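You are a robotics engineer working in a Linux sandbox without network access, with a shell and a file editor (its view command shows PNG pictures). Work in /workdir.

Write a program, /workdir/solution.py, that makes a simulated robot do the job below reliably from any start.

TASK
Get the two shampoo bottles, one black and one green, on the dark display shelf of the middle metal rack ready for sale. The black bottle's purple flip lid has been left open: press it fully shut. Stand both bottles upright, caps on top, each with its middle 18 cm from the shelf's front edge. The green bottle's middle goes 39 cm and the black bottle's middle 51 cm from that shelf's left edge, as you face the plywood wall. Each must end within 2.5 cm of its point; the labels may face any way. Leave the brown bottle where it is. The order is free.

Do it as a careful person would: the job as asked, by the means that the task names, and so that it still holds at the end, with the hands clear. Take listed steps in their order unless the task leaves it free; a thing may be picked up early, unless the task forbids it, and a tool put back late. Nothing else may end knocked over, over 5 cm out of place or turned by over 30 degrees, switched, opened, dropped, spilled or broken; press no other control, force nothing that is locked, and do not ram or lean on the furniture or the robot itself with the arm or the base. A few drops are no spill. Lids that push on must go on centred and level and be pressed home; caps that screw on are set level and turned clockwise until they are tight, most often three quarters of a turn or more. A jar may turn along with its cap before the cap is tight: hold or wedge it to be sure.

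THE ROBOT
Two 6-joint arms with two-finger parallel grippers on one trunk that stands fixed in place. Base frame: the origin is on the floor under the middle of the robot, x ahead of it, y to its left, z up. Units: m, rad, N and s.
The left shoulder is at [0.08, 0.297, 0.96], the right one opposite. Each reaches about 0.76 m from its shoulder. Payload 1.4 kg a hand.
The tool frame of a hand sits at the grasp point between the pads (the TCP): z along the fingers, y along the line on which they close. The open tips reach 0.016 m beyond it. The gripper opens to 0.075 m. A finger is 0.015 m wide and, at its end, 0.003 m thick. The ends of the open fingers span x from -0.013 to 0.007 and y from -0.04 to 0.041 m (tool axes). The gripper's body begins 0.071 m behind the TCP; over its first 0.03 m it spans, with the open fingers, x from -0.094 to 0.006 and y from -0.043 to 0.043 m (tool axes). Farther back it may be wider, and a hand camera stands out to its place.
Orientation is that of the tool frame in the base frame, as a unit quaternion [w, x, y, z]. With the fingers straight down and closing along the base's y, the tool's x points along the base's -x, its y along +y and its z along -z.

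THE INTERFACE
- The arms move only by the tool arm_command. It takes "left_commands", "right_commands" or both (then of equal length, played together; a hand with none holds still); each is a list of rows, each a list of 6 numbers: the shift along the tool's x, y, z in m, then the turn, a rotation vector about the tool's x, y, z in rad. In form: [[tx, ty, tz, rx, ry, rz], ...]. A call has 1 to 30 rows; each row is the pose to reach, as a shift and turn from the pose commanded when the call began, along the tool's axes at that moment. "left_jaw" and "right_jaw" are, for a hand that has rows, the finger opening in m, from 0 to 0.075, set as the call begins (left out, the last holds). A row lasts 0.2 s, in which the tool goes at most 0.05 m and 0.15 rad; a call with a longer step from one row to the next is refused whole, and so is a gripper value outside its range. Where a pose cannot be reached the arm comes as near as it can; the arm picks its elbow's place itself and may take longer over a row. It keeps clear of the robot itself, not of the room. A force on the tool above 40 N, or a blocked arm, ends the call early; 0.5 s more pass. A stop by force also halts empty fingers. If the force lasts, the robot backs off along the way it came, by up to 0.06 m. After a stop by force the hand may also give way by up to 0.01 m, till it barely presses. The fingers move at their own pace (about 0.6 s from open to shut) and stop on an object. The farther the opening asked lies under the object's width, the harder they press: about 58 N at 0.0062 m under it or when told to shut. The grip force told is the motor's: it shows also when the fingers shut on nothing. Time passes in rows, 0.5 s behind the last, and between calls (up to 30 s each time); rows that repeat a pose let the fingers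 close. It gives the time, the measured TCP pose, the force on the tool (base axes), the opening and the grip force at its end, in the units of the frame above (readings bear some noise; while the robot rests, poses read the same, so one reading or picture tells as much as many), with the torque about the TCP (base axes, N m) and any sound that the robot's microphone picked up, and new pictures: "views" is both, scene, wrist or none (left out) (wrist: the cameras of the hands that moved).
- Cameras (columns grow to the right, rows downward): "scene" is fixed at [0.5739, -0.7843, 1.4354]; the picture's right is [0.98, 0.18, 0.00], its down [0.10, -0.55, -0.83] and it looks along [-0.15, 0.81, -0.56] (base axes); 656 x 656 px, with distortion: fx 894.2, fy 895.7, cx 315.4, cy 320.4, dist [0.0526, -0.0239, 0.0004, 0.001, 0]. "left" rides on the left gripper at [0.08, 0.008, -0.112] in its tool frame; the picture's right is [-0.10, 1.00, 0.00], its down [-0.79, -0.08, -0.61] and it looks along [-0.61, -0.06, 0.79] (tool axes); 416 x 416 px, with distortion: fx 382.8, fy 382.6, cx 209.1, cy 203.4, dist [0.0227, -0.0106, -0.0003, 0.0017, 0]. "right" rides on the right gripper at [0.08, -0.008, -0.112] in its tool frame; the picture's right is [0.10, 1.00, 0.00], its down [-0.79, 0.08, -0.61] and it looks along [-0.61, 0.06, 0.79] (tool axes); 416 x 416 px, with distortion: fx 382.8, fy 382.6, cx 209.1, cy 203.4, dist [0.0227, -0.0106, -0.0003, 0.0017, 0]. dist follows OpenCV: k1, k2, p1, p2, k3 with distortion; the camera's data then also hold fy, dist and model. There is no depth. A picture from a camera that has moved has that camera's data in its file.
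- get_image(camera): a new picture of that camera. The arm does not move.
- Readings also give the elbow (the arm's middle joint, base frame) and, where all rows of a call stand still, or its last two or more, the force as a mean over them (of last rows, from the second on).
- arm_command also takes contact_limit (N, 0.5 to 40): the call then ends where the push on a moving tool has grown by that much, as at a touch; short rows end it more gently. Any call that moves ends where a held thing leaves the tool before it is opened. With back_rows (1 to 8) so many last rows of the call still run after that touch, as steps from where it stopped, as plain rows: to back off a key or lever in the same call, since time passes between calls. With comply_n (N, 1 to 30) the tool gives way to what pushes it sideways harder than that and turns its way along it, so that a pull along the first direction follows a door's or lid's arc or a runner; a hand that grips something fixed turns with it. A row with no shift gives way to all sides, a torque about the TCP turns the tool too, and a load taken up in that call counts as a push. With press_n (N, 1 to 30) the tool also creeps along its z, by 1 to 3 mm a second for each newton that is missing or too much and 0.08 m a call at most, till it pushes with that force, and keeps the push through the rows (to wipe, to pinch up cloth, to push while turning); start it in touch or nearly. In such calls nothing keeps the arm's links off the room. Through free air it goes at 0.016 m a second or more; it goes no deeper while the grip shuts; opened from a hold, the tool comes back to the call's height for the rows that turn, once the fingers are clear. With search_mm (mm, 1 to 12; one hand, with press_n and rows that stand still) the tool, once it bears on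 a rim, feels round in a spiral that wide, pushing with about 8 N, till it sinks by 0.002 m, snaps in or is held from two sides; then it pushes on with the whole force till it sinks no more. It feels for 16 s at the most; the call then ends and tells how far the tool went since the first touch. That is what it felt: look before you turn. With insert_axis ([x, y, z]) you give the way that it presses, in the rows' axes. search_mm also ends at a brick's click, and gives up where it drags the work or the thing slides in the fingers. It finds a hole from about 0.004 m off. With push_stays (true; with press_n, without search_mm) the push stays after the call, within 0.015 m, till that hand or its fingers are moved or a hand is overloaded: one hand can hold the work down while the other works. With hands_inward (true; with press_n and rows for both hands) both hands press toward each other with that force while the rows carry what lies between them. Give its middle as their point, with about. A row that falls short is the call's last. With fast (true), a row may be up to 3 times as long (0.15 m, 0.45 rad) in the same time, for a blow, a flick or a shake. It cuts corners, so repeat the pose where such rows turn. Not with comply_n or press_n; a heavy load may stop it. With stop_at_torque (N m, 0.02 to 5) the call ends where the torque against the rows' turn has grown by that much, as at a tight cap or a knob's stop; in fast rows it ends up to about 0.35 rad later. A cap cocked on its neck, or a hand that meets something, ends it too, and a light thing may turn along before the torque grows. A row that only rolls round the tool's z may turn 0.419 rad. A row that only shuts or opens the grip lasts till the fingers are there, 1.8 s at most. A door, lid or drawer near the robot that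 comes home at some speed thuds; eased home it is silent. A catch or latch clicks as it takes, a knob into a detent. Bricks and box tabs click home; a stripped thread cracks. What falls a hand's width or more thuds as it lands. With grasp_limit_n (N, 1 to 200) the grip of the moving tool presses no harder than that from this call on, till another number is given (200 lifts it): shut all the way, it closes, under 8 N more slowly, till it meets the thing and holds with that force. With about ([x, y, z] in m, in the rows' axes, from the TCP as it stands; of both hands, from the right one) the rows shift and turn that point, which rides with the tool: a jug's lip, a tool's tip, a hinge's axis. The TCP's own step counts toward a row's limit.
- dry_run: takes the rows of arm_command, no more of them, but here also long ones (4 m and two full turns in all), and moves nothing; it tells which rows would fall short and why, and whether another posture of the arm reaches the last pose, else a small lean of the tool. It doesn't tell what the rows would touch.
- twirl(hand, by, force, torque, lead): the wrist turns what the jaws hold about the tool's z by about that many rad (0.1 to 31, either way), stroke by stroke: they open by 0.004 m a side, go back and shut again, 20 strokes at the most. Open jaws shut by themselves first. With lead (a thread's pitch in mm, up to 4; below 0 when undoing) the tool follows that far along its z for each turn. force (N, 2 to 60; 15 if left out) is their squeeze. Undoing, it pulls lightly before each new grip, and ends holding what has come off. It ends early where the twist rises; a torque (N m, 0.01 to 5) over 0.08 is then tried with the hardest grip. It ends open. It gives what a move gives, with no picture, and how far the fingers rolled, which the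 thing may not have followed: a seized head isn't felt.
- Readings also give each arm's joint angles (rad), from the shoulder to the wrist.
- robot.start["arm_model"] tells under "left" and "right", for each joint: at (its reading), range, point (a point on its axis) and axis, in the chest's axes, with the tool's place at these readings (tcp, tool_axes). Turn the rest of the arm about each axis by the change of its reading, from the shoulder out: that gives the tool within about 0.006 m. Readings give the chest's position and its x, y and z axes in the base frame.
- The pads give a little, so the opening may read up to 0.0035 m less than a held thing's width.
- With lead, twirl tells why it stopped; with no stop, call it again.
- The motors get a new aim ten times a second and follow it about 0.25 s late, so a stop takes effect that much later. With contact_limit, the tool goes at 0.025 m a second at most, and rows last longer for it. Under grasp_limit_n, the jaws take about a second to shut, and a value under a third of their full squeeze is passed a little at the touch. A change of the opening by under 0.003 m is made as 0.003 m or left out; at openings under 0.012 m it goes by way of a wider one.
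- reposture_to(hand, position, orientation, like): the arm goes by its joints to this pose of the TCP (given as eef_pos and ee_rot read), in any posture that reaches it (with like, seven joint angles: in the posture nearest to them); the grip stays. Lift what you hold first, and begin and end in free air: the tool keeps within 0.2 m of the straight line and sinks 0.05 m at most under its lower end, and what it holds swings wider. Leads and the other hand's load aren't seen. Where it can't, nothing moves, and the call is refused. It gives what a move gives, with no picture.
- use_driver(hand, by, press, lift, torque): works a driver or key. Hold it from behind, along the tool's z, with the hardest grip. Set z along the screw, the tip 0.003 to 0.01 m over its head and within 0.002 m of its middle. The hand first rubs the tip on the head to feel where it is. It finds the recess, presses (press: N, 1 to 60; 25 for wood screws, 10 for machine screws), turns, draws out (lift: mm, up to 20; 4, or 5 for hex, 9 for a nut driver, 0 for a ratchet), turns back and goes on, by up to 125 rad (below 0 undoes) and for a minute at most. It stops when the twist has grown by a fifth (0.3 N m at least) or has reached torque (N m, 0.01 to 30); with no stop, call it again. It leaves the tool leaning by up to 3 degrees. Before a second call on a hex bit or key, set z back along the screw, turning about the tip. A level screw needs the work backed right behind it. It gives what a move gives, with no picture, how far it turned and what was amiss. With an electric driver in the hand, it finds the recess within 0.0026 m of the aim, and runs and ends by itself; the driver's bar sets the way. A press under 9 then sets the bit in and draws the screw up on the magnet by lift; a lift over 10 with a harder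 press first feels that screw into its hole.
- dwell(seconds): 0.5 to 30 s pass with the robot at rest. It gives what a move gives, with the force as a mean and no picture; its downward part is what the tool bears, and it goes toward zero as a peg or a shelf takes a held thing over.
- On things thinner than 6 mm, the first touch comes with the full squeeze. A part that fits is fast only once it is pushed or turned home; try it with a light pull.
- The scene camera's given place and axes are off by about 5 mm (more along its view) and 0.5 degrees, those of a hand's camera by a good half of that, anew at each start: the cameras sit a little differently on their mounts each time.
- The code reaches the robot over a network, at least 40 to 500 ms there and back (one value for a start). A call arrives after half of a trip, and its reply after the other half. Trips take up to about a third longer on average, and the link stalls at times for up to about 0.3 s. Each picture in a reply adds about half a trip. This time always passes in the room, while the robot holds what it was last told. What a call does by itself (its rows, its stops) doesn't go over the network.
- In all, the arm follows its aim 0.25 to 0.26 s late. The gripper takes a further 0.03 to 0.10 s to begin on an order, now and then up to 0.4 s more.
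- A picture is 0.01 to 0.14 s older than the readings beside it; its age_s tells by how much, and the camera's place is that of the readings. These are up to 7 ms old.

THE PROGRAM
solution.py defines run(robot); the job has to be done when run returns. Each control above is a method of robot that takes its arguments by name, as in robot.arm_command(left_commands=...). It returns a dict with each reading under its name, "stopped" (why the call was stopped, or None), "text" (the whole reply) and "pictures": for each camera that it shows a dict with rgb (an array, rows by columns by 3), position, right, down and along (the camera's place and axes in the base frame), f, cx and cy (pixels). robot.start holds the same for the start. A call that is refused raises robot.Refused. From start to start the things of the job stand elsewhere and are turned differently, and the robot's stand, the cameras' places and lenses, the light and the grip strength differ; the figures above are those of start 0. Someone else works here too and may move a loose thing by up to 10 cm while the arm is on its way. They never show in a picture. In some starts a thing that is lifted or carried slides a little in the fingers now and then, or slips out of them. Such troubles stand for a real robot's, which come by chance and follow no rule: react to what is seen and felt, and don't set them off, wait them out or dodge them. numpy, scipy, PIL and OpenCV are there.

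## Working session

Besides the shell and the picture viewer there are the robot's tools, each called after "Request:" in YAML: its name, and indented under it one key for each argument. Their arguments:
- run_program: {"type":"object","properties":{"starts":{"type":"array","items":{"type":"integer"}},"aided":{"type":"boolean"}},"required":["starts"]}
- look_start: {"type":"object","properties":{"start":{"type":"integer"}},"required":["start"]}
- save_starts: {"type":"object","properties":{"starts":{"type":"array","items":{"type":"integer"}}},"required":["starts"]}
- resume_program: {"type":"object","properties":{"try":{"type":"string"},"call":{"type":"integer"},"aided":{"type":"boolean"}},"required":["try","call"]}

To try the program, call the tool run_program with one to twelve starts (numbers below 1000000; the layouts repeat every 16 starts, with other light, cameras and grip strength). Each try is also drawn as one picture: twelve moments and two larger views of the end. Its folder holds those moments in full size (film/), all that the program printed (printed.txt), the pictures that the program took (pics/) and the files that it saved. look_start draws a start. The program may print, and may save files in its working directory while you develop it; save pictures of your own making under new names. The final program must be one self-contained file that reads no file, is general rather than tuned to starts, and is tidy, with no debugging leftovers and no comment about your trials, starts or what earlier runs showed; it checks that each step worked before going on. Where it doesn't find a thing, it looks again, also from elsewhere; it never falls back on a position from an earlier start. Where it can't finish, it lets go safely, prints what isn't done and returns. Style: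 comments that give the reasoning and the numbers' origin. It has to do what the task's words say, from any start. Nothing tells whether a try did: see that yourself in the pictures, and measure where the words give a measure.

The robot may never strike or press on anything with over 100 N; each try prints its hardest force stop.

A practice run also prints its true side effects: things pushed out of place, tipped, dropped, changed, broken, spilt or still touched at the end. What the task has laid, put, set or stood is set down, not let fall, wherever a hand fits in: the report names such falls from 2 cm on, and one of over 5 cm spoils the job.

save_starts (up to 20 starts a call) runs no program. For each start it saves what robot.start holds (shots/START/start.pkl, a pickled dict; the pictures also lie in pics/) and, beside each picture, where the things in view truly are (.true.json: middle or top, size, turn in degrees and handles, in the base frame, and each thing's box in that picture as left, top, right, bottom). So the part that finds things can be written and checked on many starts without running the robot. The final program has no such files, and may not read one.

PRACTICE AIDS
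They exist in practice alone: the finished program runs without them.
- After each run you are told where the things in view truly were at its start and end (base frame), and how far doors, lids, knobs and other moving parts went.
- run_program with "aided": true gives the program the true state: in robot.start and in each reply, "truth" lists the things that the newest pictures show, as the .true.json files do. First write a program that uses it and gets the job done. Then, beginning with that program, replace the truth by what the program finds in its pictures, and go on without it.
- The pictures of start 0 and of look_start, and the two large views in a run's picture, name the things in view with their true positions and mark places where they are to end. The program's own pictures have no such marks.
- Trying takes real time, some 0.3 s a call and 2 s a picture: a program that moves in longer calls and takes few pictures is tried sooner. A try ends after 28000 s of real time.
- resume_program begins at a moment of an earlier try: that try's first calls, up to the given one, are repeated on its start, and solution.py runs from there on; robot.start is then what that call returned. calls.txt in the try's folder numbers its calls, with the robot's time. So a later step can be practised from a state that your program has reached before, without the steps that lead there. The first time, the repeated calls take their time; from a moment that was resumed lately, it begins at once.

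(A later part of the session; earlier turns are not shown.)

View /workdir/tmp/w.png

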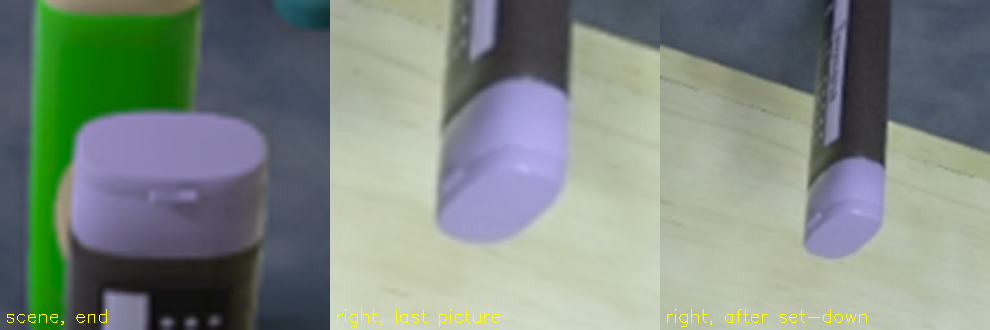

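Request:
run_program:
  starts: [124,125,126,127,128,133,135,138,140,141]

```text
start 124: the program ran to its end; ended at 219 s after 87 calls; force stops 0; side effects: none; picture: runs/024_start124/film.png
truly, at the start (base frame, m): flip lid middle [0.446, 0.065, 0.83], turned to 80.0 degrees (shut 0.0, open 165.0); shampoo bottle middle [0.446, 0.046, 0.705], turned 0.0 degrees; middle rack display shelf top [0.578, -0.101, 0.6], turned -90.0 degrees; shampoo bottle middle [0.449, 0.192, 0.703], turned 0.0 degrees; flip lid middle [0.449, 0.192, 0.81], turned to -0.0 degrees (shut 0.0, open 165.0); conditioner bottle middle [0.603, 0.265, 0.706], turned -86.0 degrees
truly, at the end (base frame, m): flip lid middle [0.576, -0.16, 0.815], turned to -0.0 degrees (shut 0.0, open 165.0); shampoo bottle middle [0.576, -0.16, 0.705], turned 0.0 degrees; middle rack display shelf top [0.578, -0.101, 0.6], turned -90.0 degrees; shampoo bottle middle [0.578, -0.039, 0.703], turned 0.0 degrees
truly, parts that move: flip lid turns from 0 (shut) to 165 (open) degrees: 80 at the start, 0 to 80 on the way, 0 at the end; flip lid turns from 0 (shut) to 165 (open) degrees: -0 at the start, -0 to -0 on the way, -0 at the end; flip lid turns from 0 (shut) to 165 (open) degrees: 0 at the start, 0 to 0 on the way, 0 at the end; flip lid turns from 0 (shut) to 165 (open) degrees: 0 at the start, 0 to 0 on the way, 0 at the end; flip lid turns from 0 (shut) to 165 (open) degrees: 0 at the start, 0 to 0 on the way, 0 at the end; flip lid turns from 0 (shut) to 165 (open) degrees: 0 at the start, 0 to 0 on the way, 0 at the end; flip lid turns from 0 (shut) to 165 (open) degrees: 0 at the start, 0 to 0 on the way, 0 at the end; flip lid turns from 0 (shut) to 165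 (open) degrees: 0 at the start, 0 to 0 on the way, 0 at the end
Done.

start 125: the program ran to its end; ended at 196 s after 81 calls; force stops 0; side effects: none; picture: runs/024_start125/film.png
truly, at the start (base frame, m): flip lid middle [0.442, -0.1, 0.83], turned to 80.0 degrees (shut 0.0, open 165.0); shampoo bottle middle [0.442, -0.119, 0.705], turned 0.0 degrees; middle rack display shelf top [0.578, -0.101, 0.6], turned -90.0 degrees; shampoo bottle middle [0.434, 0.125, 0.703], turned 0.0 degrees; flip lid middle [0.434, 0.125, 0.81], turned to -0.0 degrees (shut 0.0, open 165.0)
truly, at the end (base frame, m): flip lid middle [0.573, -0.161, 0.815], turned to -0.0 degrees (shut 0.0, open 165.0); shampoo bottle middle [0.574, -0.16, 0.705], turned 0.0 degrees; middle rack display shelf top [0.578, -0.101, 0.6], turned -90.0 degrees; shampoo bottle middle [0.586, -0.037, 0.703], turned 0.0 degrees
truly, parts that move: flip lid turns from 0 (shut) to 165 (open) degrees: 80 at the start, -0 to 80 on the way, -0 at the end; flip lid turns from 0 (shut) to 165 (open) degrees: -0 at the start, -0 to -0 on the way, 0 at the end; flip lid turns from 0 (shut) to 165 (open) degrees: 0 at the start, 0 to 0 on the way, 0 at the end; flip lid turns from 0 (shut) to 165 (open) degrees: 0 at the start, 0 to 0 on the way, 0 at the end; flip lid turns from 0 (shut) to 165 (open) degrees: 0 at the start, 0 to 0 on the way, 0 at the end; flip lid turns from 0 (shut) to 165 (open) degrees: 0 at the start, 0 to 0 on the way, 0 at the end; flip lid turns from 0 (shut) to 165 (open) degrees: 0 at the start, 0 to 0 on the way, 0 at the end; flip lid turns from 0 (shut) to 165 (open) degrees: 0 at the start, 0 to 0 on the way, 0 at the end
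Done.

start 126: the program ran to its end; ended at 190 s after 87 calls; force stops 0; side effects: none; picture: runs/024_start126/film.png
truly, at the start (base frame, m): flip lid middle [0.498, -0.008, 0.83], turned to 80.0 degrees (shut 0.0, open 165.0); shampoo bottle middle [0.498, -0.027, 0.705], turned 0.0 degrees; middle rack display shelf top [0.578, -0.051, 0.6], turned -90.0 degrees; shampoo bottle middle [0.47, 0.231, 0.703], turned 0.0 degrees; flip lid middle [0.47, 0.231, 0.81], turned to -0.0 degrees (shut 0.0, open 165.0); conditioner bottle middle [0.603, 0.281, 0.706], turned -86.0 degrees
truly, at the end (base frame, m): flip lid middle [0.582, -0.106, 0.815], turned to -0.0 degrees (shut 0.0, open 165.0); shampoo bottle middle [0.582, -0.106, 0.705], turned 0.0 degrees; middle rack display shelf top [0.578, -0.051, 0.6], turned -90.0 degrees; shampoo bottle middle [0.585, 0.011, 0.703], turned 0.0 degrees
truly, parts that move: flip lid turns from 0 (shut) to 165 (open) degrees: 80 at the start, -0 to 80 on the way, -0 at the end; flip lid turns from 0 (shut) to 165 (open) degrees: -0 at the start, -0 to -0 on the way, -0 at the end; flip lid turns from 0 (shut) to 165 (open) degrees: 0 at the start, 0 to 0 on the way, 0 at the end; flip lid turns from 0 (shut) to 165 (open) degrees: 5.3 at the start, 5.3 to 5.3 on the way, 5.3 at the end; flip lid turns from 0 (shut) to 165 (open) degrees: 0 at the start, 0 to 0 on the way, 0 at the end; flip lid turns from 0 (shut) to 165 (open) degrees: 0 at the start, 0 to 0 on the way, 0 at the end; flip lid turns from 0 (shut) to 165 (open) degrees: 0 at the start, 0 to 0 on the way, 0 at the end; flip lid turns from 0 (shut) to 165 (open) degrees: 0 at the start, 0 to 0 on the way, 0 at the end
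Done.

start 127: the program ran to its end; ended at 175 s after 80 calls; force stops 0; side effects: none; picture: runs/024_start127/film.png
truly, at the start (base frame, m): flip lid middle [0.467, -0.079, 0.83], turned to 80.0 degrees (shut 0.0, open 165.0); shampoo bottle middle [0.467, -0.098, 0.705], turned 0.0 degrees; middle rack display shelf top [0.578, -0.101, 0.6], turned -90.0 degrees; shampoo bottle middle [0.445, 0.095, 0.703], turned 0.0 degrees; flip lid middle [0.445, 0.095, 0.81], turned to -0.0 degrees (shut 0.0, open 165.0); conditioner bottle middle [0.603, 0.13, 0.706], turned -86.0 degrees
truly, at the end (base frame, m): flip lid middle [0.575, -0.159, 0.815], turned to -0.0 degrees (shut 0.0, open 165.0); shampoo bottle middle [0.575, -0.159, 0.705], turned 0.0 degrees; middle rack display shelf top [0.578, -0.101, 0.6], turned -90.0 degrees; shampoo bottle middle [0.584, -0.038, 0.703], turned 0.0 degrees
truly, parts that move: flip lid turns from 0 (shut) to 165 (open) degrees: 80 at the start, 0 to 80 on the way, 0 at the end; flip lid turns from 0 (shut) to 165 (open) degrees: -0 at the start, -0 to -0 on the way, -0 at the end; flip lid turns from 0 (shut) to 165 (open) degrees: 0 at the start, 0 to 0 on the way, 0 at the end; flip lid turns from 0 (shut) to 165 (open) degrees: 0 at the start, 0 to 0 on the way, 0 at the end; flip lid turns from 0 (shut) to 165 (open) degrees: 0 at the start, 0 to 0 on the way, 0 at the end; flip lid turns from 0 (shut) to 165 (open) degrees: 0 at the start, 0 to 0 on the way, 0 at the end; flip lid turns from 0 (shut) to 165 (open) degrees: 0 at the start, 0 to 0 on the way, 0 at the end; flip lid turns from 0 (shut) to 165 (open) degrees: 0 at the start, 0 to 0 on the way, 0 at the end
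Done.

start 128: the program ran to its end; ended at 192 s after 83 calls; force stops 0; side effects: none; picture: runs/024_start128/film.png
truly, at the start (base frame, m): flip lid middle [0.511, 0.094, 0.83], turned to 80.0 degrees (shut 0.0, open 165.0); shampoo bottle middle [0.511, 0.075, 0.705], turned 0.0 degrees; middle rack display shelf top [0.578, 0.0, 0.6], turned -90.0 degrees; shampoo bottle middle [0.48, 0.314, 0.703], turned 0.0 degrees; flip lid middle [0.48, 0.314, 0.81], turned to -0.0 degrees (shut 0.0, open 165.0)
truly, at the end (base frame, m): flip lid middle [0.58, -0.06, 0.815], turned to -0.0 degrees (shut 0.0, open 165.0); shampoo bottle middle [0.58, -0.06, 0.705], turned 0.0 degrees; middle rack display shelf top [0.578, 0.0, 0.6], turned -90.0 degrees; shampoo bottle middle [0.578, 0.062, 0.703], turned 0.0 degrees
truly, parts that move: flip lid turns from 0 (shut) to 165 (open) degrees: 80 at the start, -0 to 80 on the way, -0 at the end; flip lid turns from 0 (shut) to 165 (open) degrees: -0 at the start, -0 to -0 on the way, -0 at the end; flip lid turns from 0 (shut) to 165 (open) degrees: 0 at the start, 0 to 0 on the way, 0 at the end; flip lid turns from 0 (shut) to 165 (open) degrees: 5.4 at the start, 5.4 to 5.4 on the way, 5.4 at the end; flip lid turns from 0 (shut) to 165 (open) degrees: 0 at the start, 0 to 0 on the way, 0 at the end; flip lid turns from 0 (shut) to 165 (open) degrees: 0 at the start, 0 to 0 on the way, 0 at the end; flip lid turns from 0 (shut) to 165 (open) degrees: 0 at the start, 0 to 0 on the way, 0 at the end; flip lid turns from 0 (shut) to 165 (open) degrees: 0 at the start, 0 to 0 on the way, 0 at the end
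Done.

start 133: the program ran to its end; ended at 184 s after 79 calls; force stops 0; side effects: none; picture: runs/024_start133/film.png
truly, at the start (base frame, m): flip lid middle [0.495, -0.008, 0.83], turned to 80.0 degrees (shut 0.0, open 165.0); shampoo bottle middle [0.495, -0.027, 0.705], turned 0.0 degrees; middle rack display shelf top [0.628, -0.101, 0.6], turned -90.0 degrees; shampoo bottle middle [0.492, 0.032, 0.703], turned 0.0 degrees; flip lid middle [0.492, 0.032, 0.81], turned to -0.0 degrees (shut 0.0, open 165.0); conditioner bottle middle [0.653, 0.125, 0.706], turned -86.0 degrees
truly, at the end (base frame, m): flip lid middle [0.629, -0.158, 0.815], turned to -0.0 degrees (shut 0.0, open 165.0); shampoo bottle middle [0.629, -0.158, 0.705], turned 1.0 degrees; middle rack display shelf top [0.628, -0.101, 0.6], turned -90.0 degrees; shampoo bottle middle [0.631, -0.038, 0.703], turned 1.0 degrees
truly, parts that move: flip lid turns from 0 (shut) to 165 (open) degrees: 80 at the start, 0 to 80 on the way, -0 at the end; flip lid turns from 0 (shut) to 165 (open) degrees: -0 at the start, -0 to -0 on the way, -0 at the end; flip lid turns from 0 (shut) to 165 (open) degrees: 0 at the start, 0 to 0 on the way, 0 at the end; flip lid turns from 0 (shut) to 165 (open) degrees: 4.9 at the start, 4.9 to 4.9 on the way, 4.9 at the end; flip lid turns from 0 (shut) to 165 (open) degrees: -0 at the start, -0 to -0 on the way, -0 at the end; flip lid turns from 0 (shut) to 165 (open) degrees: -0 at the start, -0 to -0 on the way, -0 at the end; flip lid turns from 0 (shut) to 165 (open) degrees: -0 at the start, -0 to -0 on the way, -0 at the end; flip lid turns from 0 (shut) to 165 (open) degrees: -0 at the start, -0 to -0 on the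 way, -0 at the end
Done.

start 135: the program ran to its end; ended at 342 s after 139 calls; force stops 0; side effects: none; picture: runs/024_start135/film.png
truly, at the start (base frame, m): flip lid middle [0.45, -0.065, 0.83], turned to 80.0 degrees (shut 0.0, open 165.0); shampoo bottle middle [0.45, -0.084, 0.705], turned 0.0 degrees; middle rack display shelf top [0.578, -0.051, 0.6], turned -90.0 degrees; shampoo bottle middle [0.432, -0.002, 0.703], turned 0.0 degrees; flip lid middle [0.432, -0.002, 0.81], turned to -0.0 degrees (shut 0.0, open 165.0); conditioner bottle middle [0.603, 0.097, 0.706], turned -86.0 degrees
truly, at the end (base frame, m): flip lid middle [0.59, -0.111, 0.815], turned to -0.0 degrees (shut 0.0, open 165.0); shampoo bottle middle [0.59, -0.111, 0.705], turned 4.0 degrees; middle rack display shelf top [0.578, -0.051, 0.6], turned -90.0 degrees; shampoo bottle middle [0.586, 0.012, 0.703], turned -2.0 degrees
truly, parts that move: flip lid turns from 0 (shut) to 165 (open) degrees: 80 at the start, 0 to 80 on the way, 0 at the end; flip lid turns from 0 (shut) to 165 (open) degrees: -0 at the start, -0 to -0 on the way, -0 at the end; flip lid turns from 0 (shut) to 165 (open) degrees: 0 at the start, 0 to 0 on the way, 0 at the end; flip lid turns from 0 (shut) to 165 (open) degrees: 0 at the start, 0 to 0 on the way, 0 at the end; flip lid turns from 0 (shut) to 165 (open) degrees: 0 at the start, 0 to 0 on the way, 0 at the end; flip lid turns from 0 (shut) to 165 (open) degrees: 0.1 at the start, 0.1 to 0.1 on the way, 0.1 at the end; flip lid turns from 0 (shut) to 165 (open) degrees: 0.1 at the start, 0.1 to 0.1 on the way, 0.1 at the end; flip lid turns from 0 (shut) to 165 (open) degrees: 0.1 at the start, 0.1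 to 0.1 on the way, 0.1 at the end
Starting the step again: the black bottle has slipped in the fingers.
Starting the step again: the green bottle has slipped in the fingers.
Done.

start 138: the program ran to its end; ended at 284 s after 117 calls; force stops 0; side effects: none; picture: runs/024_start138/film.png
truly, at the start (base frame, m): flip lid middle [0.404, -0.237, 0.83], turned to 80.0 degrees (shut 0.0, open 165.0); shampoo bottle middle [0.404, -0.256, 0.705], turned 0.0 degrees; middle rack display shelf top [0.528, -0.1, 0.6], turned -90.0 degrees; shampoo bottle middle [0.378, -0.036, 0.703], turned 0.0 degrees; flip lid middle [0.378, -0.036, 0.81], turned to -0.0 degrees (shut 0.0, open 165.0); conditioner bottle middle [0.553, 0.072, 0.706], turned -86.0 degrees
truly, at the end (base frame, m): flip lid middle [0.526, -0.163, 0.815], turned to -0.0 degrees (shut 0.0, open 165.0); shampoo bottle middle [0.526, -0.163, 0.705], turned 4.0 degrees; middle rack display shelf top [0.528, -0.1, 0.6], turned -90.0 degrees; shampoo bottle middle [0.528, -0.042, 0.703], turned 3.0 degrees
truly, parts that move: flip lid turns from 0 (shut) to 165 (open) degrees: 80 at the start, 0 to 80 on the way, 0 at the end; flip lid turns from 0 (shut) to 165 (open) degrees: -0 at the start, -0 to -0 on the way, -0 at the end; flip lid turns from 0 (shut) to 165 (open) degrees: 0 at the start, 0 to 0 on the way, 0 at the end; flip lid turns from 0 (shut) to 165 (open) degrees: -0 at the start, -0 to -0 on the way, -0 at the end; flip lid turns from 0 (shut) to 165 (open) degrees: 0 at the start, 0 to 0 on the way, 0 at the end; flip lid turns from 0 (shut) to 165 (open) degrees: 0 at the start, 0 to 0 on the way, 0 at the end; flip lid turns from 0 (shut)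 to 165 (open) degrees: -0 at the start, -0 to -0 on the way, -0 at the end; flip lid turns from 0 (shut) to 165 (open) degrees: -0 at the start, -0 to -0 on the way, -0 at the end
Starting the step again: the black bottle has slipped in the fingers.
Starting the step again: the green bottle has slipped in the fingers.
Done.

start 140: the program ran to its end; ended at 207 s after 94 calls; force stops 0; side effects: none; picture: runs/024_start140/film.png
truly, at the start (base frame, m): flip lid middle [0.446, 0.065, 0.83], turned to 80.0 degrees (shut 0.0, open 165.0); shampoo bottle middle [0.446, 0.046, 0.705], turned 0.0 degrees; middle rack display shelf top [0.578, -0.101, 0.6], turned -90.0 degrees; shampoo bottle middle [0.449, 0.192, 0.703], turned 0.0 degrees; flip lid middle [0.449, 0.192, 0.81], turned to -0.0 degrees (shut 0.0, open 165.0); conditioner bottle middle [0.603, 0.265, 0.706], turned -86.0 degrees
truly, at the end (base frame, m): flip lid middle [0.57, -0.162, 0.815], turned to -0.0 degrees (shut 0.0, open 165.0); shampoo bottle middle [0.57, -0.161, 0.705], turned 1.0 degrees; middle rack display shelf top [0.578, -0.101, 0.6], turned -90.0 degrees; shampoo bottle middle [0.579, -0.036, 0.703], turned 0.0 degrees
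truly, parts that move: flip lid turns from 0 (shut) to 165 (open) degrees: 80 at the start, -0 to 80 on the way, -0 at the end; flip lid turns from 0 (shut) to 165 (open) degrees: -0 at the start, -0 to -0 on the way, 0 at the end; flip lid turns from 0 (shut) to 165 (open) degrees: 0 at the start, 0 to 0 on the way, 0 at the end; flip lid turns from 0 (shut) to 165 (open) degrees: 0 at the start, 0 to 0 on the way, 0 at the end; flip lid turns from 0 (shut) to 165 (open) degrees: 0 at the start, 0 to 0 on the way, 0 at the end; flip lid turns from 0 (shut) to 165 (open) degrees: 0 at the start, 0 to 0 on the way, 0 at the end; flip lid turns from 0 (shut) to 165 (open) degrees: 0 at the start, 0 to 0 on the way, 0 at the end; flip lid turns from 0 (shut) to 165 (open) degrees: 0 at the start, 0 to 0 on the way, 0 at the end
Done.

start 141: the program ran to its end; ended at 183 s after 77 calls; force stops 0; side effects: none; picture: runs/024_start141/film.png
truly, at the start (base frame, m): flip lid middle [0.442, -0.1, 0.83], turned to 80.0 degrees (shut 0.0, open 165.0); shampoo bottle middle [0.442, -0.119, 0.705], turned 0.0 degrees; middle rack display shelf top [0.578, -0.101, 0.6], turned -90.0 degrees; shampoo bottle middle [0.434, 0.125, 0.703], turned 0.0 degrees; flip lid middle [0.434, 0.125, 0.81], turned to -0.0 degrees (shut 0.0, open 165.0)
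truly, at the end (base frame, m): flip lid middle [0.574, -0.157, 0.815], turned to 0.0 degrees (shut 0.0, open 165.0); shampoo bottle middle [0.574, -0.157, 0.705], turned 0.0 degrees; middle rack display shelf top [0.578, -0.101, 0.6], turned -90.0 degrees; shampoo bottle middle [0.585, -0.037, 0.703], turned 0.0 degrees
truly, parts that move: flip lid turns from 0 (shut) to 165 (open) degrees: 80 at the start, 0 to 80 on the way, 0 at the end; flip lid turns from 0 (shut) to 165 (open) degrees: -0 at the start, -0 to -0 on the way, -0 at the end; flip lid turns from 0 (shut) to 165 (open) degrees: 0 at the start, 0 to 0 on the way, 0 at the end; flip lid turns from 0 (shut) to 165 (open) degrees: 0 at the start, 0 to 0 on the way, 0 at the end; flip lid turns from 0 (shut) to 165 (open) degrees: 0 at the start, 0 to 0 on the way, 0 at the end; flip lid turns from 0 (shut) to 165 (open) degrees: 0 at the start, 0 to 0 on the way, 0 at the end; flip lid turns from 0 (shut) to 165 (open) degrees: 0 at the start, 0 to 0 on the way, 0 at the end; flip lid turns from 0 (shut) to 165 (open) degrees: 0 at the start, 0 to 0 on the way, 0 at the end
Done.
```

```bash
cd /workdir && md5sum solution.py tmp/final_v3.py && wc -l solution.py && python3 -m py_compile solution.py && echo compiled; grep -nE "open\(|truth|pickle|np\.load|imread|imwrite|start [0-9]+|trial" solution.py | head; ls runs | tail -30
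```

```text
695c21437484dd48ee5d04e36b6acef0  solution.py
695c21437484dd48ee5d04e36b6acef0  tmp/final_v3.py
1428 solution.py
compiled
020_start100
021_start100
022_start10
022_start100
022_start101
022_start102
022_start33
022_start47
023_start112
023_start113
023_start114
023_start115
023_start116
023_start117
023_start118
023_start119
023_start120
023_start121
023_start122
023_start123
024_start124
024_start125
024_start126
024_start127
024_start128
024_start133
024_start135
024_start138
024_start140
024_start141
```

View /workdir/runs/024_start135/film.png

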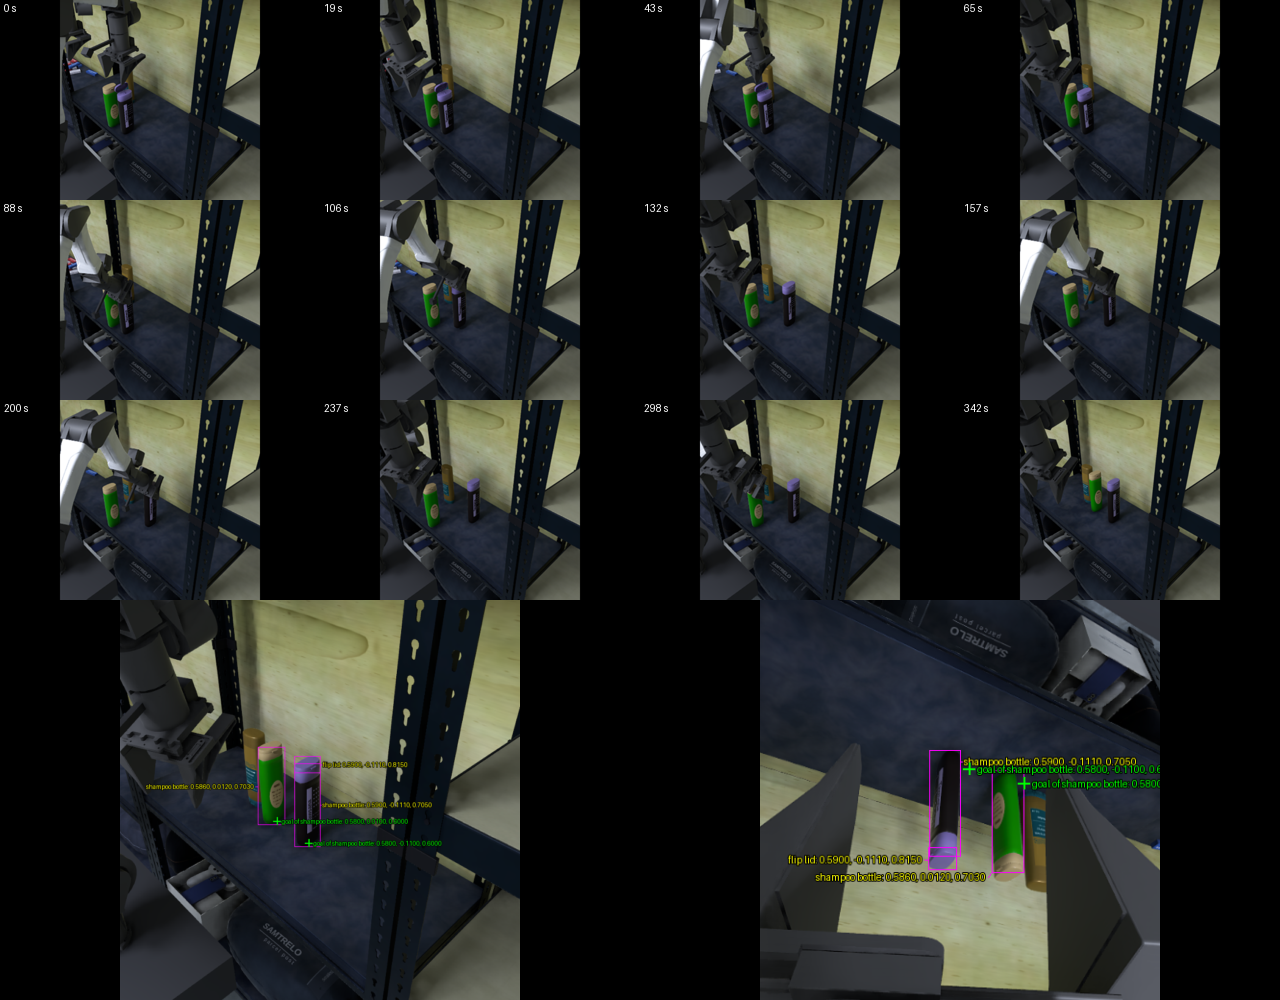

